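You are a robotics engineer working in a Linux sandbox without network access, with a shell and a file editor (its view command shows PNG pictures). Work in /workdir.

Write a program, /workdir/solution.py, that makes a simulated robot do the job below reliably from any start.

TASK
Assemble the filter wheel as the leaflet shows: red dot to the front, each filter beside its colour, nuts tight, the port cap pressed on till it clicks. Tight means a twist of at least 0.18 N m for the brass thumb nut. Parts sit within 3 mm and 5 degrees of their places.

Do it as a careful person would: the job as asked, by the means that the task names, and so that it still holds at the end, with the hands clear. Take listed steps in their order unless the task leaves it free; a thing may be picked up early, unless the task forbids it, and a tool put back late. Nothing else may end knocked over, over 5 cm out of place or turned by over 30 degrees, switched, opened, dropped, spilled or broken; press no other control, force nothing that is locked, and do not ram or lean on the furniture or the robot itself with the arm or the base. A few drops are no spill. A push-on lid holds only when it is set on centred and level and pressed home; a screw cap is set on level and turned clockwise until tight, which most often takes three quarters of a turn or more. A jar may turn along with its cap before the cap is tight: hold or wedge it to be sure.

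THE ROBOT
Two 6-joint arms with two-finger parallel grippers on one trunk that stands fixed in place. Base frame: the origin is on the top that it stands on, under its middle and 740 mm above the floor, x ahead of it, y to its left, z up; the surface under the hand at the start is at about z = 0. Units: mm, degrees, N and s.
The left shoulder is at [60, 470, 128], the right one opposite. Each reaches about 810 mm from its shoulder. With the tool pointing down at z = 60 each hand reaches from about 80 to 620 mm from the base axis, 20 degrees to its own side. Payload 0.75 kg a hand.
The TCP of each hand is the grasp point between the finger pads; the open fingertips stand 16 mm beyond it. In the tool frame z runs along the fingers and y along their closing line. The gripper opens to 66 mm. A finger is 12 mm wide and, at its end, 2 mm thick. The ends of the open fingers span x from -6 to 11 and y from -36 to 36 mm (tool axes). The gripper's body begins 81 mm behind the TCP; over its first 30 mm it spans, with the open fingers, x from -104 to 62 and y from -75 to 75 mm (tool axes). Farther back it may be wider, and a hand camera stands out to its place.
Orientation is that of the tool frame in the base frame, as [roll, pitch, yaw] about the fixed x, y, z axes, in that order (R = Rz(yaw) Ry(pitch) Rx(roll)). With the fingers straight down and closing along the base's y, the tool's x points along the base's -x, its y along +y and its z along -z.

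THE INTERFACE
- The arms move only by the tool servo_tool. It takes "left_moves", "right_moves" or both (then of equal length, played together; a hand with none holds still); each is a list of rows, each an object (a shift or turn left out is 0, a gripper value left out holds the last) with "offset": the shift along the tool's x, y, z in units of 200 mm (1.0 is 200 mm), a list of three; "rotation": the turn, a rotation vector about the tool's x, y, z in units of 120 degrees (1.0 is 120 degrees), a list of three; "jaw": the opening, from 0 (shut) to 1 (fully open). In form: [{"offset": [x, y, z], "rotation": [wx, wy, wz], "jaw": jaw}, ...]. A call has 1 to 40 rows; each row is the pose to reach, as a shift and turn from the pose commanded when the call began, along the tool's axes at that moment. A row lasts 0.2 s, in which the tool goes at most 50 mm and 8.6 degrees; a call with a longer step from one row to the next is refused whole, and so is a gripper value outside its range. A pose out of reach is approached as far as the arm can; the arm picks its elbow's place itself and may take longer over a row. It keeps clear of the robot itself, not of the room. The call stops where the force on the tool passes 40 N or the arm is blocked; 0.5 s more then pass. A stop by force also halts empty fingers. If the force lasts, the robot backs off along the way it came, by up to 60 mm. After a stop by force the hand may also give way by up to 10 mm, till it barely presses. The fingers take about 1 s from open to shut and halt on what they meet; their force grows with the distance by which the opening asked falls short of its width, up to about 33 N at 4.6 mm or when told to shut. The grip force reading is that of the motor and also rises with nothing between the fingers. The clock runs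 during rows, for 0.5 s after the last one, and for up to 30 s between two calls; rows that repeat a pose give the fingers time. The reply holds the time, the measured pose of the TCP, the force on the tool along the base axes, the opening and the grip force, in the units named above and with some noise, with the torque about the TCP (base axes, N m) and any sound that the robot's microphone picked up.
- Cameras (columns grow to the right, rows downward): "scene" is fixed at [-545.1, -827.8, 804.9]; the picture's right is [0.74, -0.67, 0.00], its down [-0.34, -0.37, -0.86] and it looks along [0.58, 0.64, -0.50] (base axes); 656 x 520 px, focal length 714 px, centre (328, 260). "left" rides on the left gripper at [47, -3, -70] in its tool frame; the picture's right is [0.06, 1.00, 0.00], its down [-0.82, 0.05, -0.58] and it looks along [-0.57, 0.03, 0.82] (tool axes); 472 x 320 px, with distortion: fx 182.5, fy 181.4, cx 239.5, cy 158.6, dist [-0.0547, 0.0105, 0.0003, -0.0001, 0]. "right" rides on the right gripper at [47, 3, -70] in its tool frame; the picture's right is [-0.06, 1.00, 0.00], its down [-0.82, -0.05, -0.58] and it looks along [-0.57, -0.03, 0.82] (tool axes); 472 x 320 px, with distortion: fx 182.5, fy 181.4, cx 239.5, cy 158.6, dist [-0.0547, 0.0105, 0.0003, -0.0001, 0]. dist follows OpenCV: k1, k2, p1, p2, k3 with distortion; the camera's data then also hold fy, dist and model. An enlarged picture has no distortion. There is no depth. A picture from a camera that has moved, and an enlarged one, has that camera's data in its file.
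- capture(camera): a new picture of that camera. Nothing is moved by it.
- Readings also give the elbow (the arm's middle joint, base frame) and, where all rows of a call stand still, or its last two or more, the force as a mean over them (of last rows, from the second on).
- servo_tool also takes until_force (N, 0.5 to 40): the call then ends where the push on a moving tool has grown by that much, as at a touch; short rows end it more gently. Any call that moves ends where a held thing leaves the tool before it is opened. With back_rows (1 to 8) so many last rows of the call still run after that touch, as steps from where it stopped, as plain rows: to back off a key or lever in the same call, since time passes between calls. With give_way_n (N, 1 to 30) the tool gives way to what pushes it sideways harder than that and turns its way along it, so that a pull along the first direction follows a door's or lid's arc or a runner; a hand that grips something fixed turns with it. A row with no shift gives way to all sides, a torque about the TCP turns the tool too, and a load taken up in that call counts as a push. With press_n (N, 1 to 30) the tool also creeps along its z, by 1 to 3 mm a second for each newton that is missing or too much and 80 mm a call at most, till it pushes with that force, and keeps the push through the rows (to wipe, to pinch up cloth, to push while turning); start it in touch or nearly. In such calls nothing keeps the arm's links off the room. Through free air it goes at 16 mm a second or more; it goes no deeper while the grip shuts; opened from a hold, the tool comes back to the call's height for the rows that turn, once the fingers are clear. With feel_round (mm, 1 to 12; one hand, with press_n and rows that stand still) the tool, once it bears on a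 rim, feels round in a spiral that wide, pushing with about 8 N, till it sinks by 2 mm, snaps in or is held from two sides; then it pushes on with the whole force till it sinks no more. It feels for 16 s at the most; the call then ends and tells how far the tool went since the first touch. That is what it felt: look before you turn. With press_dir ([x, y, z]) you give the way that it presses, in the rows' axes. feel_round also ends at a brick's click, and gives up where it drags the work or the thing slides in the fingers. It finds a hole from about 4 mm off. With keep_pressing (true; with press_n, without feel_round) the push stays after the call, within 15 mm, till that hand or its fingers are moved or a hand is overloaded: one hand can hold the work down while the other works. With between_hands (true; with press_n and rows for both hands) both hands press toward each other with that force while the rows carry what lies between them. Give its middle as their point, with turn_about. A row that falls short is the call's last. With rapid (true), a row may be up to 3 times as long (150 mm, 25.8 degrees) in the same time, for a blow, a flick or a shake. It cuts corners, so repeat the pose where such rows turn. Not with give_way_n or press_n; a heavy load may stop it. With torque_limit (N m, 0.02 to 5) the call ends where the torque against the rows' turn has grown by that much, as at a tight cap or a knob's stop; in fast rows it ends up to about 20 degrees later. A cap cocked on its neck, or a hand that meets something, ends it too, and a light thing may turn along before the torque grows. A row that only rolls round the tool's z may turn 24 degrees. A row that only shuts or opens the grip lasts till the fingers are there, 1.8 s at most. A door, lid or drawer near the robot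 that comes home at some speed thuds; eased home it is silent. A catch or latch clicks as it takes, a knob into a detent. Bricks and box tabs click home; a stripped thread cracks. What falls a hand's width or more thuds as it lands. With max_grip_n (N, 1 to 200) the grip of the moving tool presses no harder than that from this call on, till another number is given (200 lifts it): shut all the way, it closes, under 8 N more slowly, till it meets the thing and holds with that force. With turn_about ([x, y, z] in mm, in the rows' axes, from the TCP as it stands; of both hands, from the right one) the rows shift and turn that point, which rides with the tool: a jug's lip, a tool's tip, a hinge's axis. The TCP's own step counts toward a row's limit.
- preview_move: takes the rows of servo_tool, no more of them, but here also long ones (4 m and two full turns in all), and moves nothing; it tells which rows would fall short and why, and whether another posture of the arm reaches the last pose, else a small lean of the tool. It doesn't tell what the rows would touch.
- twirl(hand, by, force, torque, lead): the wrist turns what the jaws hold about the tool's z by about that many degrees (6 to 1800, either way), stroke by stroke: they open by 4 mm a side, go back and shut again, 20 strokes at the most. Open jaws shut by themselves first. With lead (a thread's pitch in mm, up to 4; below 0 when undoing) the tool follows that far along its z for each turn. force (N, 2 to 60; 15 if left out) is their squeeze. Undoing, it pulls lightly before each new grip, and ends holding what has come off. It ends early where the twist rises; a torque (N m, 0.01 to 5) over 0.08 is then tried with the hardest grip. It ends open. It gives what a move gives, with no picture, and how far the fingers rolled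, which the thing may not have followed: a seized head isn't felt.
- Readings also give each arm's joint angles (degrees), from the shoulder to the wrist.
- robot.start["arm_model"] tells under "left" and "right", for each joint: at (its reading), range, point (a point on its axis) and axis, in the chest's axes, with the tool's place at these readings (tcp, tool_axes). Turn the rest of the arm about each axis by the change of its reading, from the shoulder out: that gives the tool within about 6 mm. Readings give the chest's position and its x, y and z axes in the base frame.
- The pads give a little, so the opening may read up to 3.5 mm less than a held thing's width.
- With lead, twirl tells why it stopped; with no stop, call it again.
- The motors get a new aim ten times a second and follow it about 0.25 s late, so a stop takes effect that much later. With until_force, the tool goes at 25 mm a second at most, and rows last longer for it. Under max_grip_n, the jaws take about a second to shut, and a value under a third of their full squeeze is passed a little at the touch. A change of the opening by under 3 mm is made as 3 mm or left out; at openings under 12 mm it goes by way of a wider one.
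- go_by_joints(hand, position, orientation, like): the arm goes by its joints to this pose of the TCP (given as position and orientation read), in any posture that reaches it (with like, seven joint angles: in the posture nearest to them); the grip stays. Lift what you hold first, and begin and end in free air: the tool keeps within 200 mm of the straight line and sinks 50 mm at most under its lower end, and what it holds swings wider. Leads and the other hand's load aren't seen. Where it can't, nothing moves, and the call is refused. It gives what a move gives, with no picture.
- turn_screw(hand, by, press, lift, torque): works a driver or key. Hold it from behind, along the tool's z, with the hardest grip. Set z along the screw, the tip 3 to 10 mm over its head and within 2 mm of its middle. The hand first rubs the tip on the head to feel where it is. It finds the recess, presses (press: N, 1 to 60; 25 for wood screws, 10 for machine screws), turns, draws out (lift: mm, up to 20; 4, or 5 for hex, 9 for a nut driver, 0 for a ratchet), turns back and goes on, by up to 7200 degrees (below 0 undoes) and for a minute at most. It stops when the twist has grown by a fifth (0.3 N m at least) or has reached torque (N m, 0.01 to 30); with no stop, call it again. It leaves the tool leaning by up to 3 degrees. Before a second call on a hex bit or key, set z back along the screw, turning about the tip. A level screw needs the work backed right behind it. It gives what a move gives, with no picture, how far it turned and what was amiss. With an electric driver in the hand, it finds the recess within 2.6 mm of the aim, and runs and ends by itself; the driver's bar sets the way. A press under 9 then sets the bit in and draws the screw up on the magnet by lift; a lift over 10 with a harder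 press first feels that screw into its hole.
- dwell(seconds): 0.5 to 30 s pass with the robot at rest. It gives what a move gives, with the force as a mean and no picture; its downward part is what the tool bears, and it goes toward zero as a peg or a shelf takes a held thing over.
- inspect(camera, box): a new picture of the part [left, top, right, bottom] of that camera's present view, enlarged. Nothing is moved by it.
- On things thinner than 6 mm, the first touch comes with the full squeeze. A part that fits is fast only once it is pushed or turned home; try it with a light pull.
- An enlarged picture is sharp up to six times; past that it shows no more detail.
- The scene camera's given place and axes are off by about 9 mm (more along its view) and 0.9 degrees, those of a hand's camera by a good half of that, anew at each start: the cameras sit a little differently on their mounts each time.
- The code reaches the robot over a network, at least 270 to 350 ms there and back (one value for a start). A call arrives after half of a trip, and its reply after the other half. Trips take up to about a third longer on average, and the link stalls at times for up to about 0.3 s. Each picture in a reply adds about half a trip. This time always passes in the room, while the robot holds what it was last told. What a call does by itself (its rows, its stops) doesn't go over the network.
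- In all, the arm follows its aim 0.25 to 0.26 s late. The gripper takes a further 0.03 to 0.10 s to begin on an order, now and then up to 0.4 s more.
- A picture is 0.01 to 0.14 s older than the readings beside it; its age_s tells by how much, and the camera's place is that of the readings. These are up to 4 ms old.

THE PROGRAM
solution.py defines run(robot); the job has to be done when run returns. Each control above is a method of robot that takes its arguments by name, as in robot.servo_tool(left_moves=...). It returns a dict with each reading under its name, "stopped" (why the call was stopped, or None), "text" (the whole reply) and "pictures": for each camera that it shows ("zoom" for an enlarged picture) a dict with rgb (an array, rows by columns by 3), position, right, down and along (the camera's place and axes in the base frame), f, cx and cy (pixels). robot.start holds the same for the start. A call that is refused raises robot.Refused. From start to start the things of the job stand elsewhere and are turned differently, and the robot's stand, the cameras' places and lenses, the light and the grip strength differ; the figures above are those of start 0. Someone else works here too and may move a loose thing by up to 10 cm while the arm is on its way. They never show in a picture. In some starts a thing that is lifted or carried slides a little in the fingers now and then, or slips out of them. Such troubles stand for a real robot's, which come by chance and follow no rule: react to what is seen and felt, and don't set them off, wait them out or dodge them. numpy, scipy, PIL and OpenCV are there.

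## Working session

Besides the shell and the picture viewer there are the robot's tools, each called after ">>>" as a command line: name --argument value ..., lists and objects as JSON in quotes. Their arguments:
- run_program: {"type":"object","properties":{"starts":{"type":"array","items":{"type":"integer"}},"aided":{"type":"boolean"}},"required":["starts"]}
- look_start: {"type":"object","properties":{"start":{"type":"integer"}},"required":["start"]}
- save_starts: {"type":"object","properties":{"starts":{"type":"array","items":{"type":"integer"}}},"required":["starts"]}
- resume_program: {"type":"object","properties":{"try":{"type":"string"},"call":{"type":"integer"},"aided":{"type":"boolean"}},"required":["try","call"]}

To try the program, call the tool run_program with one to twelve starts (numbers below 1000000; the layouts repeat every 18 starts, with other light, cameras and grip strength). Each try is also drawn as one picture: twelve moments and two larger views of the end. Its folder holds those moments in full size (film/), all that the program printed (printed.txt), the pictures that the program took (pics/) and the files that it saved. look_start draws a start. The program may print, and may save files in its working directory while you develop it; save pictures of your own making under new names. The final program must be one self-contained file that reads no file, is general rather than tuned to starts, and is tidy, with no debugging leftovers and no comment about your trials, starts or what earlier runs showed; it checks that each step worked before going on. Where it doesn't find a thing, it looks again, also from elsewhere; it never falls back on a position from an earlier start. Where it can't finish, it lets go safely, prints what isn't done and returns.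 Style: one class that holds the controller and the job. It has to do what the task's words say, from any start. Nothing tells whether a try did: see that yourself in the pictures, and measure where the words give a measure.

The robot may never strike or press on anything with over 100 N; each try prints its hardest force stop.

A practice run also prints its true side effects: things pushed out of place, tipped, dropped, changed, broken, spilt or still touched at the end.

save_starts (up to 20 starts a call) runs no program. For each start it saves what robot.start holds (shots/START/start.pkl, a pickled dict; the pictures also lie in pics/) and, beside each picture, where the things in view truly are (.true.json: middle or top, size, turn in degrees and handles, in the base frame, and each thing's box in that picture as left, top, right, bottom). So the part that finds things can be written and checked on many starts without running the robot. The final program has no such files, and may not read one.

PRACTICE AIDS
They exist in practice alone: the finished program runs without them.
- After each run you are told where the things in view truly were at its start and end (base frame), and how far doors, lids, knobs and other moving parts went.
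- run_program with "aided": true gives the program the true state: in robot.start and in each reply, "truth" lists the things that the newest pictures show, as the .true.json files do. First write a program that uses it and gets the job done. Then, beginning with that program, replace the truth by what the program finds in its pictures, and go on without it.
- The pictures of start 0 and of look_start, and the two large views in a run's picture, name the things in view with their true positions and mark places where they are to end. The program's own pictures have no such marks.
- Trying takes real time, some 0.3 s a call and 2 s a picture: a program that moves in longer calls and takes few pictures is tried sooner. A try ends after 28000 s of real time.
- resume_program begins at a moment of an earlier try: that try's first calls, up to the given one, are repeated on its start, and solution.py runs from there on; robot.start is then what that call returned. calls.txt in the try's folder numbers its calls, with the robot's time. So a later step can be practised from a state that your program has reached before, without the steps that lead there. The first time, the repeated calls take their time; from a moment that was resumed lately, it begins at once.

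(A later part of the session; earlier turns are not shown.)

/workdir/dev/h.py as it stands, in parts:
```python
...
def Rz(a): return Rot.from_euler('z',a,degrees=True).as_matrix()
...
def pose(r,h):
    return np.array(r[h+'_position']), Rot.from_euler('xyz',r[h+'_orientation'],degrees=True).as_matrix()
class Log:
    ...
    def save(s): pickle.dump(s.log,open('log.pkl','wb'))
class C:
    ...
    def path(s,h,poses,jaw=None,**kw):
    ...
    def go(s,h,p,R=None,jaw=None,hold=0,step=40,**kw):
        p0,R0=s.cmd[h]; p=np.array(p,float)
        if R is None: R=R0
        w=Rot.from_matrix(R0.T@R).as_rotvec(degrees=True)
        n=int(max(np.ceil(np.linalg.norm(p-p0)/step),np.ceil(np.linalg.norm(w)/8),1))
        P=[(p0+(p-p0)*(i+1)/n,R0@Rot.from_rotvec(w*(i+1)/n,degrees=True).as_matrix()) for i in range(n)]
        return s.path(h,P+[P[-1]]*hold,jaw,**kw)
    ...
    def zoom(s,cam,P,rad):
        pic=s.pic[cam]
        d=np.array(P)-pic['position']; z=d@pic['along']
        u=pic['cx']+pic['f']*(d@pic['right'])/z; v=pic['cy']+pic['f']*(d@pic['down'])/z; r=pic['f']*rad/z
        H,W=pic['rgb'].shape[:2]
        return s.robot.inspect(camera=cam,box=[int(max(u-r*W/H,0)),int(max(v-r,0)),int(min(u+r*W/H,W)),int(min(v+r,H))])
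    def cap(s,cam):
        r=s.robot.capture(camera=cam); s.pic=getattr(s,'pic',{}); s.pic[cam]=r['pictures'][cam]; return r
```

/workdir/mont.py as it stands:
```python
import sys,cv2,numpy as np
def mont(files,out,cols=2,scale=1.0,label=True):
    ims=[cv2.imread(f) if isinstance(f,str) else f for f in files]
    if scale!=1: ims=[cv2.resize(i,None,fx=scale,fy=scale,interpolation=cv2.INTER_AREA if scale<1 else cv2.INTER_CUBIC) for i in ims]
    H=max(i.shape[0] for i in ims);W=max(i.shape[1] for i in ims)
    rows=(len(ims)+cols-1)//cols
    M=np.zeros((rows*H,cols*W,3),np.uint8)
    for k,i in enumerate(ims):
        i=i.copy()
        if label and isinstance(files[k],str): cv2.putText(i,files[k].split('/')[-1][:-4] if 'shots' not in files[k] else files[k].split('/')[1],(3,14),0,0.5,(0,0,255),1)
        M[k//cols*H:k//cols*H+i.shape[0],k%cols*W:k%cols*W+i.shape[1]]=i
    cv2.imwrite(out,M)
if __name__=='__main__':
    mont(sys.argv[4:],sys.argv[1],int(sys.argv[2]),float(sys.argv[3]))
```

```bash
cd /workdir; cat $(ls -d runs/* | tail -1)/printed.txt
```

```text
(array([1.3, 0.1, 6.8]), array([-0.3, -0.3,  0.2]))
dwell (array([1.2, 0.5, 6.3]), array([-0.3, -0.3,  0.2]))
dwell (array([1.2, 0.5, 6.3]), array([-0.3, -0.3,  0.2]))
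0 1 [281.  80. 130.] [281.7, 80.2, 135.1] (array([0.7, 0.2, 5.1]), array([-0.2, -0.2,  0.2])) [-0.2, 1.0, 2.3] 8.2
0 1 [282.  80. 130.] [281.5, 80.1, 133.6] (array([-0.5,  0.1,  3.6]), array([ 0. , -0.2,  0.2])) [-2.8, 3.2, 0.2] 9.3
0 1 [283.  80. 130.] [281.5, 80.1, 133.6] (array([-1.5,  0.1,  3.6]), array([ 0. , -0.2,  0.2])) [-2.4, 2.6, 0.3] 10.3
0 1 [284.  80. 130.] [282.1, 80.6, 132.6] (array([-1.9,  0.6,  2.6]), array([ 0.1, -0.1,  0.3])) [-3.1, 5.2, -1.0] 11.4
0 1 [285.  80. 130.] [282.7, 80.6, 132.6] (array([-2.3,  0.6,  2.6]), array([ 0.1, -0.1,  0.3])) [-2.4, 4.6, -0.4] 12.5
0 1 [286.  80. 130.] [284.0, 80.6, 132.1] (array([-2. ,  0.6,  2.1]), array([ 0.1, -0.1,  0.3])) [-4.0, 5.1, -0.7] 13.7
0 1 [287.  80. 130.] [284.0, 80.6, 132.1] (array([-3. ,  0.6,  2.1]), array([ 0.1, -0.1,  0.3])) [-3.5, 5.9, -1.1] 14.8
0 1 [288.  80. 130.] [284.9, 80.3, 131.4] (array([-3.1,  0.3,  1.4]), array([ 0.1, -0.1,  0.3])) [-4.1, 5.9, -1.4] 15.9
0 -1 [287.  80. 130.] [284.9, 80.3, 131.4] (array([-2.1,  0.3,  1.4]), array([ 0.1, -0.1,  0.3])) [-3.8, 5.0, -1.1] 16.9
0 -1 [286.  80. 130.] [284.9, 80.3, 131.4] (array([-1.1,  0.3,  1.4]), array([ 0.1, -0.1,  0.3])) [-2.7, 3.6, -0.9] 18.0
0 -1 [285.  80. 130.] [284.9, 80.3, 131.4] (array([-0.1,  0.3,  1.4]), array([ 0.1, -0.1,  0.3])) [-0.4, 1.5, 0.4] 19.1
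0 -1 [284.  80. 130.] [284.9, 80.3, 131.4] (array([0.9, 0.3, 1.4]), array([ 0.1, -0.1,  0.3])) [-0.1, 1.7, -0.8] 20.2
0 -1 [283.  80. 130.] [284.4, 79.9, 131.3] (array([ 1.4, -0.1,  1.3]), array([ 0.1, -0.1,  0.3])) [1.5, -2.2, 1.5] 21.3
0 -1 [282.  80. 130.] [283.5, 80.4, 130.1] (array([1.5, 0.4, 0.1]), array([0.2, 0. , 0.3])) [2.1, -3.3, 2.0] 22.4
0 -1 [281.  80. 130.] [283.0, 80.1, 130.0] (array([2. , 0.1, 0. ]), array([0.2, 0. , 0.4])) [0.8, -2.9, 0.4] 23.5
0 -1 [280.  80. 130.] [281.8, 80.3, 129.1] (array([ 1.8,  0.3, -0.9]), array([0.4, 0.1, 0.4])) [2.8, -4.4, 2.7] 24.5
1 1 [280.  81. 130.] [281.2, 81.1, 127.9] (array([ 1.2,  0.1, -2.1]), array([0.6, 0.2, 0.4])) [2.7, -6.3, 0.8] 25.6
1 1 [280.  82. 130.] [281.2, 81.3, 126.8] (array([ 1.2, -0.7, -3.2]), array([0.6, 0.2, 0.4])) [2.3, -6.1, 0.3] 26.6
1 1 [280.  83. 130.] [280.2, 82.7, 125.0] (array([ 0.2, -0.3, -5. ]), array([0.9, 0.3, 0.4])) [3.6, -7.6, 1.2] 27.8
1 1 [280.  84. 130.] [280.0, 83.0, 124.1] (array([ 0. , -1. , -5.9]), array([1. , 0.4, 0.4])) [3.8, -7.3, -0.3] 28.9
1 1 [280.  85. 130.] [279.7, 83.5, 124.3] (array([-0.3, -1.5, -5.7]), array([1. , 0.4, 0.4])) [4.5, -8.2, 0.7] 30.0
1 1 [280.  86. 130.] [279.2, 84.4, 123.5] (array([-0.8, -1.6, -6.5]), array([1. , 0.4, 0.3])) [4.2, -7.5, 0.0] 31.0
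1 1 [280.  87. 130.] [278.9, 85.3, 123.4] (array([-1.1, -1.7, -6.6]), array([1. , 0.4, 0.3])) [4.5, -7.1, 0.8] 32.1
1 1 [280.  88. 130.] [279.4, 86.7, 123.8] (array([-0.6, -1.3, -6.2]), array([0.9, 0.4, 0.3])) [3.8, -7.5, 0.2] 33.1
1 -1 [280.  87. 130.] [279.4, 86.8, 123.7] (array([-0.6, -0.2, -6.3]), array([0.9, 0.4, 0.3])) [3.0, -6.6, -0.1] 34.2
1 -1 [280.  86. 130.] [279.4, 86.8, 123.7] (array([-0.6,  0.8, -6.3]), array([0.9, 0.4, 0.3])) [1.3, -2.9, -1.9] 35.3
1 -1 [280.  85. 130.] [279.5, 86.6, 123.9] (array([-0.5,  1.6, -6.1]), array([0.9, 0.4, 0.3])) [-0.6, 0.8, -2.1] 36.4
1 -1 [280.  84. 130.] [280.1, 85.3, 125.9] (array([ 0.1,  1.3, -4.1]), array([0.7, 0.2, 0.3])) [-0.9, 3.1, -3.2] 37.4
1 -1 [280.  83. 130.] [280.6, 84.4, 127.0] (array([ 0.6,  1.4, -3. ]), array([0.5, 0.1, 0.3])) [-2.2, 2.8, -2.0] 38.5
1 -1 [280.  82. 130.] [281.1, 83.8, 128.3] (array([ 1.1,  1.8, -1.7]), array([0.4, 0.1, 0.3])) [-3.4, 3.7, -2.1] 39.6
1 -1 [280.  81. 130.] [280.6, 82.5, 129.7] (array([ 0.6,  1.5, -0.3]), array([ 0.2, -0.1,  0.4])) [-2.5, 5.2, -1.4] 40.7
1 -1 [280.  80. 130.] [280.6, 82.5, 129.7] (array([ 0.6,  2.5, -0.3]), array([ 0.2, -0.1,  0.4])) [-2.2, 4.5, -1.6] 41.8
2 1 [280.  80. 131.] [281.1, 81.9, 131.9] (array([1.1, 1.9, 0.9]), array([ 0.1, -0.1,  0.4])) [-2.5, 5.9, -1.9] 43.0
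2 1 [280.  80. 132.] [281.0, 82.0, 132.2] (array([1. , 2. , 0.2]), array([0.2, 0. , 0.4])) [-3.2, 5.1, -1.3] 44.0
2 1 [280.  80. 133.] [280.8, 82.1, 132.3] (array([ 0.8,  2.1, -0.7]), array([0.2, 0. , 0.4])) [-2.9, 6.1, -2.2] 45.1
2 1 [280.  80. 134.] [280.6, 82.1, 133.0] (array([ 0.6,  2.1, -1. ]), array([0.3, 0. , 0.4])) [-2.1, 5.7, -2.1] 46.2
2 1 [280.  80. 135.] [280.6, 82.2, 133.7] (array([ 0.6,  2.2, -1.3]), array([0.4, 0. , 0.4])) [-2.9, 4.0, -1.1] 47.3
2 1 [280.  80. 136.] [280.5, 82.2, 134.1] (array([ 0.5,  2.2, -1.9]), array([0.4, 0.1, 0.4])) [-1.7, 5.1, -2.3] 48.4
2 1 [280.  80. 137.] [280.5, 81.9, 135.3] (array([ 0.5,  1.9, -1.7]), array([0.4, 0.1, 0.4])) [-1.8, 3.9, -1.8] 49.6
2 1 [280.  80. 138.] [280.4, 81.8, 135.7] (array([ 0.4,  1.8, -2.3]), array([0.4, 0.1, 0.4])) [-2.4, 3.6, -2.9] 50.7
2 -1 [280.  80. 137.] [280.3, 81.7, 135.8] (array([ 0.3,  1.7, -1.2]), array([0.4, 0.1, 0.4])) [-1.5, 3.1, -1.4] 51.8
2 -1 [280.  80. 136.] [280.2, 81.7, 135.8] (array([ 0.2,  1.7, -0.2]), array([0.4, 0.1, 0.4])) [-1.4, 2.7, -0.4] 52.8
2 -1 [280.  80. 135.] [280.6, 81.1, 136.2] (array([0.6, 1.1, 1.2]), array([0.3, 0. , 0.4])) [-0.2, 1.3, 0.4] 54.0
2 -1 [280.  80. 134.] [280.8, 80.7, 136.2] (array([0.8, 0.7, 2.2]), array([ 0.2, -0.1,  0.4])) [0.1, 1.0, 0.9] 55.1
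2 -1 [280.  80. 133.] [280.9, 80.0, 136.1] (array([0.9, 0. , 3.1]), array([ 0. , -0.2,  0.4])) [0.0, -0.3, 2.5] 56.2
2 -1 [280.  80. 132.] [281.3, 80.2, 135.4] (array([1.3, 0.2, 3.4]), array([-0.1, -0.2,  0.4])) [1.0, -1.4, 2.0] 57.3
2 -1 [280.  80. 131.] [281.3, 80.2, 135.0] (array([1.3, 0.2, 4. ]), array([-0.1, -0.2,  0.4])) [0.7, -1.3, 1.5] 58.4
2 -1 [280.  80. 130.] [281.2, 80.2, 133.6] (array([1.2, 0.2, 3.6]), array([-0.1, -0.2,  0.4])) [0.7, -1.3, 2.6] 59.6
dict_keys(['stopped', 'text', 'clock', 'left_position', 'left_orientation', 'left_ft_force', 'left_ft_torque', 'left_finger_gap', 'left_gripper_force', 'left_joint angles', 'left_elbow', 'right_position', 'right_orientation', 'right_ft_force', 'right_ft_torque', 'right_finger_gap', 'right_gripper_force', 'right_joint angles', 'right_elbow', "left joints allow a turn about the tool's z of", 'chest position', 'chest axes', 'pictures', '_real', '_cmd'])
dither (array([-0.1,  0.3,  2.4]), array([ 0. , -0.2,  0.4]))
dither (array([-0.3,  0.6,  1.9]), array([ 0. , -0.2,  0.3]))
dither (array([-0.3,  0.5,  2.5]), array([ 0. , -0.1,  0.3]))
[('servo_tool', 0.93), ('servo_tool', 0.69), ('servo_tool', 0.7), ('servo_tool', 0.65), ('servo_tool', 0.74), ('servo_tool', 2.87), ('servo_tool', 2.98), ('servo_tool', 3.46)]
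```

```bash
cd /workdir; cat > dev/kin.py <<'E'
import numpy as np
from scipy.spatial.transform import Rotation as Rot
J=[0,1,3,4,5,6]
def rv(w): return Rot.from_rotvec(w).as_matrix()
class Kin:
    def __init__(s,m,chest=(0,0,128)):
        s.at=np.radians(np.array(m['at'])[J]); s.pt=np.array(m['point'])[J]+chest; s.ax=np.array(m['axis'])[J]
        s.ax/=np.linalg.norm(s.ax,axis=1)[:,None]
        s.tcp=np.array(m['tcp'])+chest; s.R=Rot.from_matrix(np.array(m['tool_axes']).T).as_matrix()
    def fk(s,q):
        R=np.eye(3);t=np.zeros(3);A=[];P=[]
        for i in range(6):
            A.append(R@s.ax[i]);P.append(R@s.pt[i]+t)
            Ri=rv(s.ax[i]*(q[i]-s.at[i])); t=t+R@(s.pt[i]-Ri@s.pt[i]); R=R@Ri
        p=R@s.tcp+t; A=np.array(A);P=np.array(P)
        return p,R@s.R,np.vstack([np.cross(A,p-P).T,A.T])
    def ik(s,p,R,q):
        q=np.array(q,float)
        for i in range(30):
            p0,R0,Jm=s.fk(q); e=np.r_[p-p0,Rot.from_matrix(R@R0.T).as_rotvec()]
            d=np.linalg.solve(Jm,e); q+=np.clip(d,-.3,.3)
            if abs(d).max()<1e-7: break
        return q
E
python3 - <<'E'
import sys; sys.path.insert(0,'dev')
from h import *; from kin import *
np.set_printoptions(precision=2,suppress=True,linewidth=200)
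L=pickle.load(open('runs/005_start1/log.pkl','rb'))
K=Kin(L[0][2]['arm_model']['left'])
for n,k,r,t in L[2:]:
    if '_cmd' not in r: continue
    qr=np.radians(np.array(r['left_joint angles'])[J])
    qm=K.ik(*pose(r,'left'),qr); qc=K.ik(*r['_cmd'],qr)
    print(np.degrees(qc),np.degrees(qm-qc),np.degrees(qm-qr), r['chest position'])
for h in ('left','right'):
  K=Kin(L[0][2]['arm_model'][h]); p,R,Jm=K.fk(np.zeros(6)); print(p,R,Jm)
E
```

```text
[60.56 19.09 82.9   0.04 78.03 60.51] [-0.1  -0.44 -0.66 -0.12  0.69  0.12] [-0.04 -0.05  0.04  0.02 -0.08  0.03] [0.1, 0.1, 128.1]
[60.45 19.18 82.75  0.04 78.08 60.4 ] [-0.06 -0.35 -0.46 -0.08  0.54  0.16] [-0.1   0.03 -0.1   0.06  0.02 -0.05] [0.1, 0.1, 128.1]
[60.34 19.28 82.61  0.04 78.13 60.28] [ 0.13 -0.27 -0.28 -0.18  0.46  0.36] [-0.03  0.   -0.08 -0.04 -0.01  0.05] [0.1, 0.1, 128.1]
[60.23 19.37 82.46  0.04 78.18 60.17] [ 0.24 -0.37 -0.14 -0.18  0.41  0.47] [-0.03  0.   -0.08 -0.04 -0.01  0.05] [0.1, 0.1, 128.1]
[60.12 19.47 82.31  0.04 78.24 60.06] [ 0.23 -0.36  0.05 -0.14  0.35  0.56] [-0.05  0.01 -0.04 -0.   -0.01  0.02] [0.1, 0.1, 128.1]
[60.01 19.57 82.16  0.04 78.29 59.95] [ 0.28 -0.4   0.11 -0.14  0.33  0.6 ] [-0.01  0.07 -0.03 -0.    0.02  0.06] [0.1, 0.1, 128.1]
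[59.9  19.66 82.02  0.04 78.34 59.84] [ 0.24 -0.35  0.13 -0.14  0.26  0.57] [ 0.04  0.01 -0.05 -0.   -0.    0.01] [0.1, 0.1, 128.1]
[59.79 19.76 81.87  0.04 78.39 59.73] [ 0.35 -0.45  0.28 -0.14  0.21  0.68] [ 0.04  0.01 -0.05 -0.   -0.    0.01] [0.1, 0.1, 128.1]
[59.68 19.86 81.71  0.04 78.44 59.62] [ 0.38 -0.38  0.32 -0.14  0.1   0.71] [ 0.06 -0.02  0.03 -0.   -0.05  0.03] [0.1, 0.1, 128.1]
[59.79 19.76 81.87  0.04 78.39 59.73] [ 0.27 -0.29  0.17 -0.14  0.16  0.6 ] [ 0.06 -0.02  0.03 -0.   -0.05  0.03] [0.1, 0.1, 128.1]
[59.9  19.66 82.02  0.04 78.34 59.84] [ 0.16 -0.19  0.02 -0.14  0.21  0.49] [ 0.06 -0.02  0.03 -0.   -0.05  0.03] [0.1, 0.1, 128.1]
[60.01 19.57 82.16  0.04 78.29 59.95] [ 0.05 -0.09 -0.13 -0.14  0.26  0.38] [ 0.06 -0.02  0.03 -0.   -0.05  0.03] [0.1, 0.1, 128.1]
[60.12 19.47 82.31  0.04 78.24 60.06] [-0.06  0.01 -0.28 -0.14  0.31  0.27] [ 0.06 -0.02  0.03 -0.   -0.05  0.03] [0.1, 0.1, 128.1]
[60.23 19.37 82.46  0.04 78.18 60.17] [-0.09  0.13 -0.44 -0.14  0.36  0.24] [ 0.04 -0.    0.02 -0.   -0.06  0.01] [0.1, 0.1, 128.1]
[60.34 19.28 82.61  0.04 78.13 60.28] [-0.15  0.19 -0.31 -0.1   0.29  0.17] [-0.01 -0.03  0.1   0.04 -0.07 -0.14] [0.1, 0.1, 128.1]
[60.45 19.18 82.75  0.04 78.08 60.4 ] [-0.18  0.29 -0.45 -0.1   0.33  0.24] [-0.03 -0.03  0.11  0.04 -0.09  0.03] [0.1, 0.1, 128.1]
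[60.56 19.09 82.9   0.04 78.03 60.51] [-0.17  0.43 -0.47 -0.11  0.45  0.25] [-0.01  0.01  0.02  0.03 -0.02 -0.04] [0.1, 0.1, 128.1]
[60.5  18.92 83.15  0.04 77.95 60.44] [-0.09  0.6  -0.51 -0.12  0.53  0.34] [ 0.01  0.02 -0.05  0.02  0.07 -0.02] [0.1, 0.1, 128.1]
[60.44 18.75 83.41  0.04 77.86 60.38] [-0.04  0.78 -0.57 -0.12  0.41  0.39] [-0.    0.03  0.04  0.02 -0.04 -0.03] [0.1, 0.1, 128.1]
[60.37 18.58 83.66  0.04 77.77 60.32] [ 0.08  0.91 -0.4  -0.18  0.43  0.51] [ 0.05 -0.01 -0.04 -0.04 -0.    0.03] [0.1, 0.1, 128.1]
[60.31 18.42 83.92  0.04 77.68 60.25] [ 0.13  1.14 -0.57 -0.14  0.5   0.55] [ 0.04  0.05 -0.06 -0.    0.09  0.01] [0.1, 0.1, 128.1]
[60.25 18.25 84.17  0.04 77.6  60.19] [ 0.19  1.18 -0.68 -0.14  0.56  0.62] [ 0.04  0.03 -0.11 -0.    0.06  0.01] [0.1, 0.1, 128.1]
[60.18 18.09 84.42  0.04 77.51 60.12] [ 0.26  1.19 -0.52 -0.14  0.41  0.58] [ 0.04 -0.03 -0.   -0.    0.12  0.01] [0.1, 0.1, 128.1]
[60.12 17.92 84.67  0.04 77.43 60.06] [ 0.3   1.18 -0.49 -0.14  0.38  0.62] [ 0.01 -0.   -0.02 -0.01  0.01 -0.02] [0.1, 0.1, 128.1]
[60.05 17.76 84.92  0.04 77.35 60.  ] [ 0.19  1.08 -0.42 -0.1   0.32  0.51] [-0.05 -0.06 -0.    0.04 -0.04  0.01] [0.1, 0.1, 128.1]
[60.12 17.92 84.67  0.04 77.43 60.06] [ 0.12  0.91 -0.13 -0.1   0.21  0.44] [-0.06 -0.07  0.04  0.04 -0.06  0.  ] [0.1, 0.1, 128.1]
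[60.18 18.09 84.42  0.04 77.51 60.12] [ 0.06  0.74  0.12 -0.1   0.12  0.38] [-0.06 -0.07  0.04  0.04 -0.06  0.  ] [0.1, 0.1, 128.1]
[60.25 18.25 84.17  0.04 77.6  60.19] [-0.    0.61  0.28 -0.1   0.09  0.31] [-0.06 -0.04  0.05  0.04 -0.01  0.  ] [0.1, 0.1, 128.1]
[60.31 18.42 83.92  0.04 77.68 60.25] [-0.02  0.44  0.13 -0.17  0.13  0.32] [-0.01 -0.04 -0.05 -0.03  0.02  0.07] [0.1, 0.1, 128.1]
[60.37 18.58 83.66  0.04 77.77 60.32] [-0.09  0.28  0.17 -0.16  0.04  0.25] [-0.01 -0.04  0.03 -0.02 -0.09 -0.03] [0.1, 0.1, 128.1]
[60.44 18.75 83.41  0.04 77.86 60.38] [-0.19  0.14  0.12 -0.11  0.14  0.14] [-0.05 -0.01 -0.07  0.03 -0.   -0.08] [0.1, 0.1, 128.1]
[60.5  18.92 83.15  0.04 77.95 60.44] [-0.08 -0.1   0.21 -0.19  0.02  0.36] [ 0.02 -0.08  0.06 -0.05 -0.04  0.1 ] [0.1, 0.1, 128.1]
[60.56 19.09 82.9   0.04 78.03 60.51] [-0.14 -0.27  0.46 -0.19 -0.07  0.3 ] [ 0.02 -0.08  0.06 -0.05 -0.04  0.1 ] [0.1, 0.1, 128.1]
[60.56 19.05 82.76  0.04 78.21 60.51] [-0.18 -0.22  0.17 -0.14  0.1   0.25] [-0.02 -0.08  0.03 -0.   -0.1   0.05] [0.1, 0.1, 128.1]
[60.56 19.01 82.63  0.04 78.38 60.51] [-0.19 -0.13  0.16 -0.1   0.14  0.23] [-0.03 -0.03 -0.01  0.04  0.03 -0.07] [0.1, 0.1, 128.1]
[60.56 18.97 82.5   0.04 78.56 60.51] [-0.18 -0.13  0.34 -0.1  -0.03  0.24] [-0.02 -0.07  0.03  0.04  0.02 -0.05] [0.1, 0.1, 128.1]
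[60.56 18.93 82.36  0.04 78.73 60.51] [-0.13 -0.08  0.32 -0.15  0.02  0.3 ] [ 0.03 -0.05 -0.02 -0.01  0.05  0.  ] [0.1, 0.1, 128.1]
[60.56 18.89 82.23  0.04 78.9  60.51] [-0.12 -0.03  0.3  -0.2   0.08  0.32] [ 0.04 -0.04  0.02 -0.06 -0.02  0.03] [0.1, 0.1, 128.1]
[60.56 18.85 82.09  0.04 79.08 60.51] [-0.15  0.02  0.34 -0.11  0.04  0.27] [-0.08 -0.03 -0.07  0.03  0.02 -0.02] [0.1, 0.1, 128.1]
[60.56 18.81 81.95  0.04 79.25 60.51] [-0.13  0.06  0.24 -0.11  0.1   0.29] [-0.06 -0.03 -0.01  0.03  0.05  0.  ] [0.1, 0.1, 128.1]
[60.56 18.78 81.81  0.04 79.43 60.51] [-0.11  0.09  0.31 -0.11 -0.    0.31] [-0.05 -0.03  0.02  0.03 -0.08  0.02] [0.1, 0.1, 128.1]
[60.56 18.81 81.95  0.04 79.25 60.51] [-0.09  0.06  0.15 -0.11  0.19  0.33] [-0.03 -0.03  0.    0.03 -0.05  0.04] [0.1, 0.1, 128.1]
[60.56 18.85 82.09  0.04 79.08 60.51] [-0.08  0.01  0.03 -0.11  0.36  0.34] [-0.02 -0.04  0.01  0.03 -0.06  0.05] [0.1, 0.1, 128.1]
[60.56 18.89 82.23  0.04 78.9  60.51] [-0.07  0.   -0.24 -0.15  0.5   0.36] [-0.01 -0.01 -0.11 -0.01  0.1   0.06] [0.1, 0.1, 128.1]
[60.56 18.93 82.36  0.04 78.73 60.51] [-0.05 -0.04 -0.37 -0.19  0.53  0.38] [ 0.01 -0.01 -0.11 -0.05  0.06  0.09] [0.1, 0.1, 128.1]
[60.56 18.97 82.5   0.04 78.56 60.51] [-0.02 -0.1  -0.45 -0.18  0.45  0.41] [ 0.04 -0.03 -0.06 -0.04  0.01  0.12] [0.1, 0.1, 128.1]
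[60.56 19.01 82.63  0.04 78.38 60.51] [-0.1  -0.17 -0.41 -0.13  0.39  0.32] [-0.04 -0.06  0.02  0.01 -0.03  0.03] [0.1, 0.1, 128.1]
[60.56 19.05 82.76  0.04 78.21 60.51] [-0.1  -0.19 -0.49 -0.13  0.49  0.32] [-0.04 -0.05 -0.02  0.01  0.    0.03] [0.1, 0.1, 128.1]
[60.56 19.09 82.9   0.04 78.03 60.51] [-0.09 -0.19 -0.42 -0.13  0.42  0.34] [-0.03 -0.   -0.02  0.01 -0.05  0.04] [0.1, 0.1, 128.1]
[60.36 19.67 81.81  0.04 78.54 60.3 ] [ 0.07 -0.22 -0.13 -0.18  0.25  0.5 ] [ 0.03 -0.05 -0.02 -0.04 -0.01  0.1 ] [0.1, 0.1, 128.1]
[60.15 20.26 80.71  0.04 79.05 60.1 ] [ 0.07 -0.27  0.05 -0.18  0.12  0.4 ] [ 0.02 -0.01  0.05 -0.04 -0.02 -0.1 ] [0.1, 0.1, 128.1]
[59.95 20.86 79.58  0.04 79.57 59.9 ] [ 0.04 -0.24 -0.11 -0.09  0.3   0.35] [-0.01 -0.08 -0.03  0.05 -0.02 -0.05] [0.1, 0.1, 128.1]
[119.56 470.03 927.89] [[ 1.  0. -0.]
 [-0.  1.  0.]
 [ 0. -0.  1.]] [[  0.03 799.89 499.83  -0.02 199.73   0.05]
 [-59.56   0.03   0.02   0.05  -0.01   0.05]
 [  0.   -59.56  -0.05  -0.     0.01  -0.  ]
 [  0.    -0.    -0.    -0.     0.    -0.  ]
 [  0.     1.     1.    -0.     1.    -0.  ]
 [ -1.     0.     0.    -1.     0.    -1.  ]]
[ 119.34 -469.98  927.87] [[ 1. -0. -0.]
 [ 0.  1.  0.]
 [ 0. -0.  1.]] [[ -0.02 799.87 499.84  -0.01 199.82   0.04]
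 [ 59.34  -0.04  -0.02  -0.16  -0.03  -0.14]
 [  0.   -59.34   0.2    0.     0.16   0.  ]
 [  0.     0.     0.    -0.     0.    -0.  ]
 [  0.     1.     1.     0.     1.     0.  ]
 [  1.     0.     0.     1.    -0.     1.  ]]
```

```bash
cd /workdir; cat > solution.py <<'E'
import sys; sys.path.insert(0,'/workdir/dev')
from h import *
def run(robot):
    c=C(robot); h='left'
    try:
        c.go('right',[300,-330,260],D)
        B=np.array([300,65,25.])
        for yaw,off,z in ((0,-20,150),(0,-40,115),(-45,-20,130),(-90,-20,130),(-135,-20,130),(45,-20,130),(90,-20,130)):
            c.robot.tag=('base',yaw)
            c.go(h,B*[1,1,0]+Rz(yaw)@[off,0,0]+[0,0,z],Rz(yaw)@D,hold=2)
            c.cap(h); c.zoom(h,B,110)
        for name,P,rad in (('cover',[138,221,10],110),('nut',[350,283,7],25),('cap',[356,346,6],30),('cell',[436,169,8],25)):
          for yaw in (0,-80):
            c.robot.tag=(name,yaw)
            c.go(h,np.array(P)*[1,1,0]+Rz(yaw)@[0,0,0]+[0,0,110 if name=='cover' else 60],Rz(yaw)@D,hold=2)
            c.cap(h); c.zoom(h,P,rad)
          c.go(h,c.cmd[h][0]*[1,1,0]+[0,0,120])
        c.go(h,[300,330,200],D)
        h='right'
        for yaw in (0,45,90,135,-45):
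            c.robot.tag=('wheel',yaw); P=[248,-110,10]
            c.go(h,np.array(P)*[1,1,0]+Rz(yaw)@[-10,0,0]+[0,0,110 if yaw else 80],Rz(yaw)@D,hold=2)
            c.cap(h); c.zoom(h,P,70)
    finally: c.robot.save()
E
```

```text
(no output)
```

>>> run_program --starts '[1]'

```text
start 1: the program crashed; ended at 37 s after 32 calls; force stops 0; side effects: none; picture: runs/006_start1/film.png
truly, at the start (base frame, mm): thrust bush middle [466.0, 34.0, 5.0], turned -103.0 degrees; pocket wheel middle [248.0, -110.0, 11.0], turned 132.0 degrees; red filter cell middle [389.0, -86.0, 8.0], turned -80.0 degrees; orange filter cell middle [467.0, -166.0, 8.0], turned 99.0 degrees; yellow filter cell middle [131.0, -249.0, 8.0], turned 106.0 degrees; green filter cell middle [361.0, 170.0, 8.0], turned 172.0 degrees; teal filter cell middle [383.0, -192.0, 8.0], turned -151.0 degrees; blue filter cell middle [370.0, -266.0, 8.0], turned 175.0 degrees; purple filter cell middle [436.0, 169.0, 8.0], turned -116.0 degrees; grey filter cell middle [456.0, -237.0, 8.0], turned -118.0 degrees; clear wheel cover middle [138.0, 221.0, 13.0], turned 37.0 degrees; brass thumb nut middle [350.0, 283.0, 7.0], turned -98.0 degrees; brass thumb nut middle [390.0, 224.0, 7.0], turned -119.0 degrees; brass thumb nut middle [299.0, 269.0, 7.0], turned -89.0 degrees; port cap middle [356.0, 346.0, 6.0], turned -115.0 degrees; filter wheel leaflet middle [602.0, 64.0, 133.0], turned -91.0 degrees
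truly, at the end (base frame, mm): thrust bush middle [466.0, 34.0, 5.0], turned -103.0 degrees; pocket wheel middle [248.0, -110.0, 11.0], turned 132.0 degrees; red filter cell middle [389.0, -86.0, 8.0], turned -80.0 degrees; orange filter cell middle [467.0, -166.0, 8.0], turned 99.0 degrees; yellow filter cell middle [131.0, -249.0, 8.0], turned 106.0 degrees; green filter cell middle [361.0, 170.0, 8.0], turned 172.0 degrees; teal filter cell middle [383.0, -192.0, 8.0], turned -151.0 degrees; blue filter cell middle [370.0, -266.0, 8.0], turned 175.0 degrees; purple filter cell middle [436.0, 169.0, 8.0], turned -116.0 degrees; grey filter cell middle [456.0, -237.0, 8.0], turned -118.0 degrees; clear wheel cover middle [138.0, 221.0, 13.0], turned 37.0 degrees; brass thumb nut middle [350.0, 283.0, 7.0], turned -98.0 degrees; brass thumb nut middle [390.0, 224.0, 7.0], turned -119.0 degrees; brass thumb nut middle [299.0, 269.0, 7.0], turned -89.0 degrees; port cap middle [356.0, 346.0, 6.0], turned -115.0 degrees; new flashlamp middle [460.0, -640.0, 18.0], turned 90.0 degrees
Traceback (most recent call last):
  File "solution.py", line 16, in run
    c.cap(h); c.zoom(h,P,rad)
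              ~~~~~~^^^^^^^^^
  File "/workdir/dev/h.py", line 46, in zoom
    return s.robot.inspect(camera=cam,box=[int(max(u-r*W/H,0)),int(max(v-r,0)),int(min(u+r*W/H,W)),int(min(v+r,H))])
           ~~~~~~~~~~~~~~~^^^^^^^^^^^^^^^^^^^^^^^^^^^^^^^^^^^^^^^^^^^^^^^^^^^^^^^^^^^^^^^^^^^^^^^^^^^^^^^^^^^^^^^^^^
  File "/workdir/dev/h.py", line 15, in g
    t=time.time(); r=f(**k); r['_real']=time.time()-t; s.log.append((n,k,r,s.tag)); return r
                     ~^^^^^
Refused: -196 is not a number from 0 to 472
```

```bash
cd /workdir; R=$(ls -d runs/* | tail -1); ls $R/pics/*.png | tr '\n' ' '; python3 mont.py /tmp/a.png 4 1 $(ls $R/pics/*.png | tail -n +4 | head -16);  python3 mont.py /tmp/b.png 4 1 $(ls $R/pics/*zoom.png | tail -n +9 )
```

```text
runs/006_start1/pics/000_left.png runs/006_start1/pics/000_right.png runs/006_start1/pics/000_scene.png runs/006_start1/pics/003_left.png runs/006_start1/pics/004_zoom.png runs/006_start1/pics/007_left.png runs/006_start1/pics/008_zoom.png runs/006_start1/pics/010_left.png runs/006_start1/pics/011_zoom.png runs/006_start1/pics/014_left.png runs/006_start1/pics/015_zoom.png runs/006_start1/pics/017_left.png runs/006_start1/pics/018_zoom.png runs/006_start1/pics/021_left.png runs/006_start1/pics/022_zoom.png runs/006_start1/pics/024_left.png runs/006_start1/pics/025_zoom.png runs/006_start1/pics/028_left.png runs/006_start1/pics/029_zoom.png runs/006_start1/pics/031_left.png runs/006_start1/pics/032_zoom.png runs/006_start1/pics/036_left.png 
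```

View /tmp/a.png

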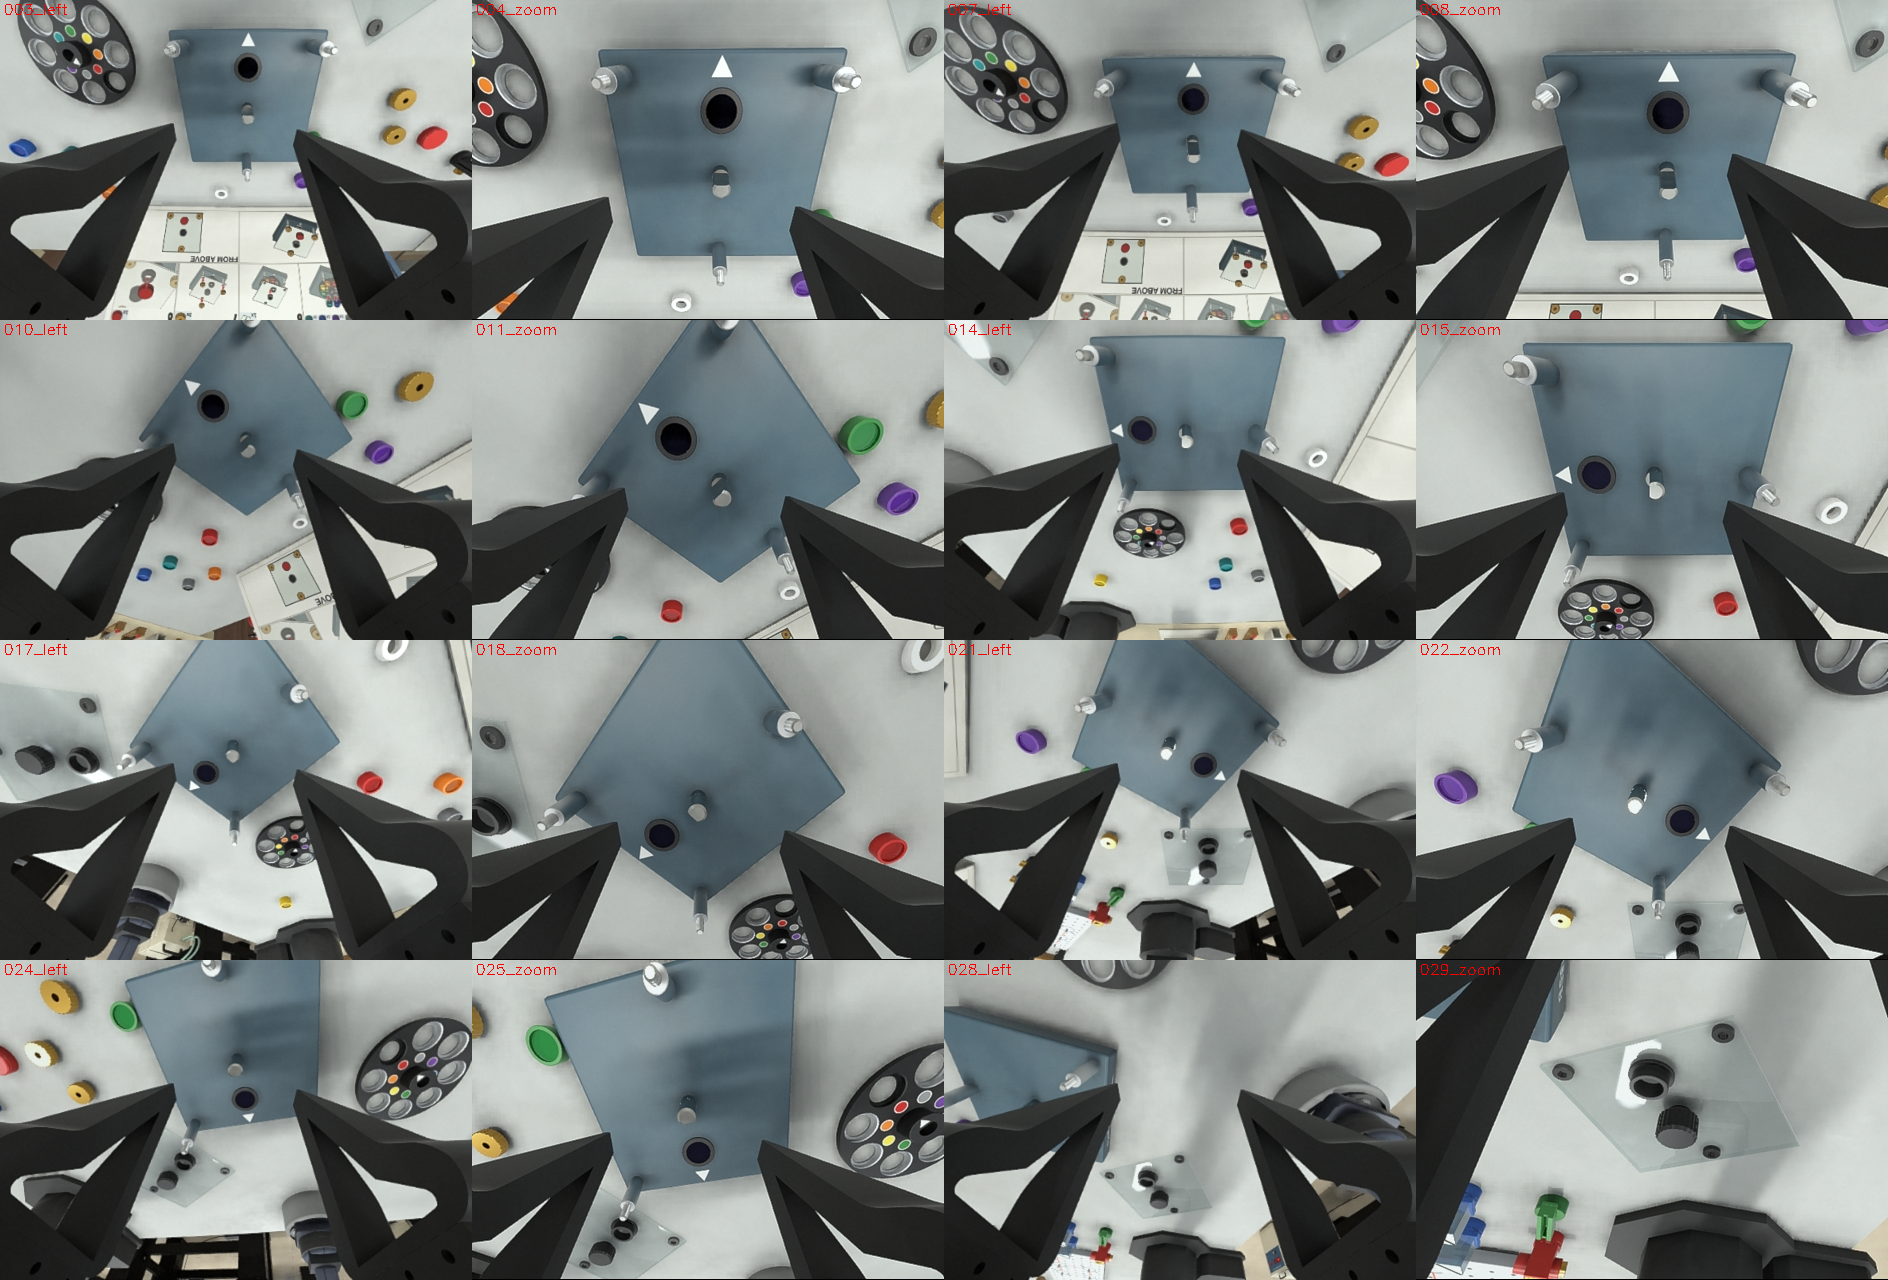

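View /tmp/b.png

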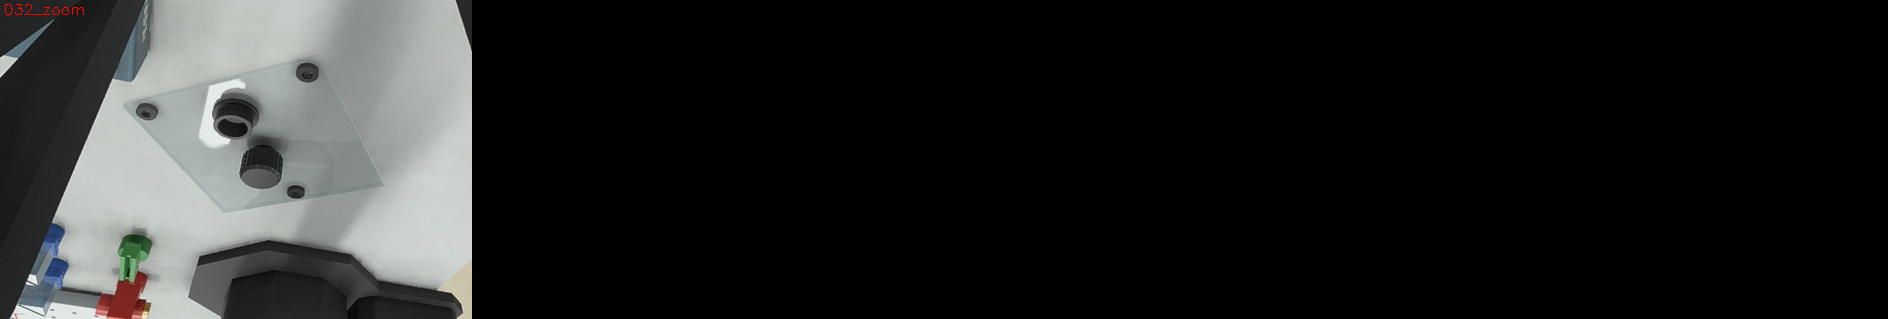

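```bash
cd /workdir; python3 - <<'E'
import json,numpy as np,pickle
np.set_printoptions(precision=1,suppress=True)
for s in (1,3,15):
  for t in json.load(open(f'shots/{s}/pics/000_scene.true.json'))['things']:
    if 'leaflet' in t['name']: print(t)
def cam(f):
    c=json.load(open(f)); return np.array(c['position']),np.array([c['right'],c['down'],c['along']]).T,c['f'],c['cx'],c['cy']
def ray(c,u,v): return c[1]@[(u-c[3])/c[2],(v-c[4])/c[2],1]
def hit(c,u,v,z): d=ray(c,u,v); return c[0]+d*(z-c[0][2])/d[2]
def height(c,P,u,v):
    d=ray(c,u,v); t=((P-c[0])[:2]@d[:2])/(d[:2]@d[:2]); return (c[0]+t*d)[2]
c=cam('runs/003_start1/pics/003_zoom.json')
A=hit(c,320,507,0); h=height(c,A,318,474); print(A,h)
for n,u,v in (('c1',318,474),('c2',38,254),('c3',317,25),('c4',594,222),('port',234,302),('portL',197,302),('portR',271,302),('tip',176,353),('t2',186,326),('t3',208,345)): print(n,hit(c,u,v,h))
for n,b,sh,t in (('post1',(313,432),(309,373),(307,356)),('post2',(82,247),(72,190),(66,168)),('post3',(431,133),(430,75),(429,54)),('shaft',(311,237),(310,220),(307,187))):
    P=hit(c,*b,h); print(n,P,height(c,P,*sh),height(c,P,*t))
print('mm/px',np.linalg.norm(A-c[0])/c[2])
c=cam('runs/003_start1/pics/004_zoom.json')
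C=hit(c,340,266,7); s=np.linalg.norm(C-c[0])/c[2]; print('wheel',C,s, 440*s,'pocket R',(498-181)/2*s,'pocket d',103*s,80*s,'dotR',(420-258)/2*s,37*s,'hub',98*s,46*s)
c=cam('runs/003_start1/pics/005_zoom.json')
for n,u,v,z in (('k',307,208,26),('p',466,237,16),('e1',124,232,4),('e2',580,102,4),('e3',490,436,4),('c1',160,41,3),('c2',623,72,3),('c3',522,473,3),('c4',19,435,3)): print(n,hit(c,u,v,z))
print(np.linalg.norm(hit(c,307,208,10)-c[0])/c[2])
E
```

```text
{'name': 'filter wheel leaflet', 'centre': [602.0, 64.0, 133.0], 'size': [420.0, 193.0, 265.0], 'yaw': -91.0, 'tilt': 0, 'foot_top_z': [0.0, 265.0], 'box': [292, 0, 562, 245]}
{'name': 'filter wheel leaflet', 'centre': [599.0, 75.0, 133.0], 'size': [420.0, 193.0, 265.0], 'yaw': -90.0, 'tilt': 0, 'foot_top_z': [0.0, 265.0], 'box': [0, 78, 207, 405]}
{'name': 'filter wheel leaflet', 'centre': [597.0, 95.0, 133.0], 'size': [420.0, 193.0, 265.0], 'yaw': -91.0, 'tilt': 0, 'foot_top_z': [0.0, 265.0], 'box': [0, 0, 308, 190]}
[229.1  -5.4   0. ] 23.717767904989273
c1 [229.5  -5.7  23.7]
c2 [227.6 141.5  23.7]
c3 [381.5 142.4  23.7]
c4 [381.9  -6.   23.7]
port [262.2  70.2  23.7]
portL [252.8  80.6  23.7]
portR [271.6  59.9  23.7]
tip [231.4  69.8  23.7]
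t2 [242.4  75.8  23.7]
t3 [242.   63.6  23.7]
post1 [241.    8.   23.7] 63.22933339220742 74.1618551799437
post2 [241.1 131.5  23.7] 59.731123242442436 73.30685165344744
post3 [371.7  70.1  23.7] 59.601490466219275 72.09153398254603
shaft [303.4  69.8  23.7] 34.71519060566868 55.552470092988415
mm/px 0.3701965237802813
wheel [ 244.  -116.7    7. ] 0.2667860747974935 117.38587291089713 pocket R 42.28559285540272 pocket d 27.47896570414183 21.34288598379948 dotR 21.609672058596974 9.87108476750726 hub 26.145035330154364 12.272159440684701
k [135.  213.1  26. ]
p [163.2 176.6  16. ]
e1 [ 97.9 263.4   4. ]
e2 [224.2 197.7   4. ]
e3 [125.9 125.    4. ]
c1 [150.7 315.8   3. ]
c2 [241.6 197.2   3. ]
c3 [124.3 109.1   3. ]
c4 [ 33.5 228.2   3. ]
0.31737088371472055
```

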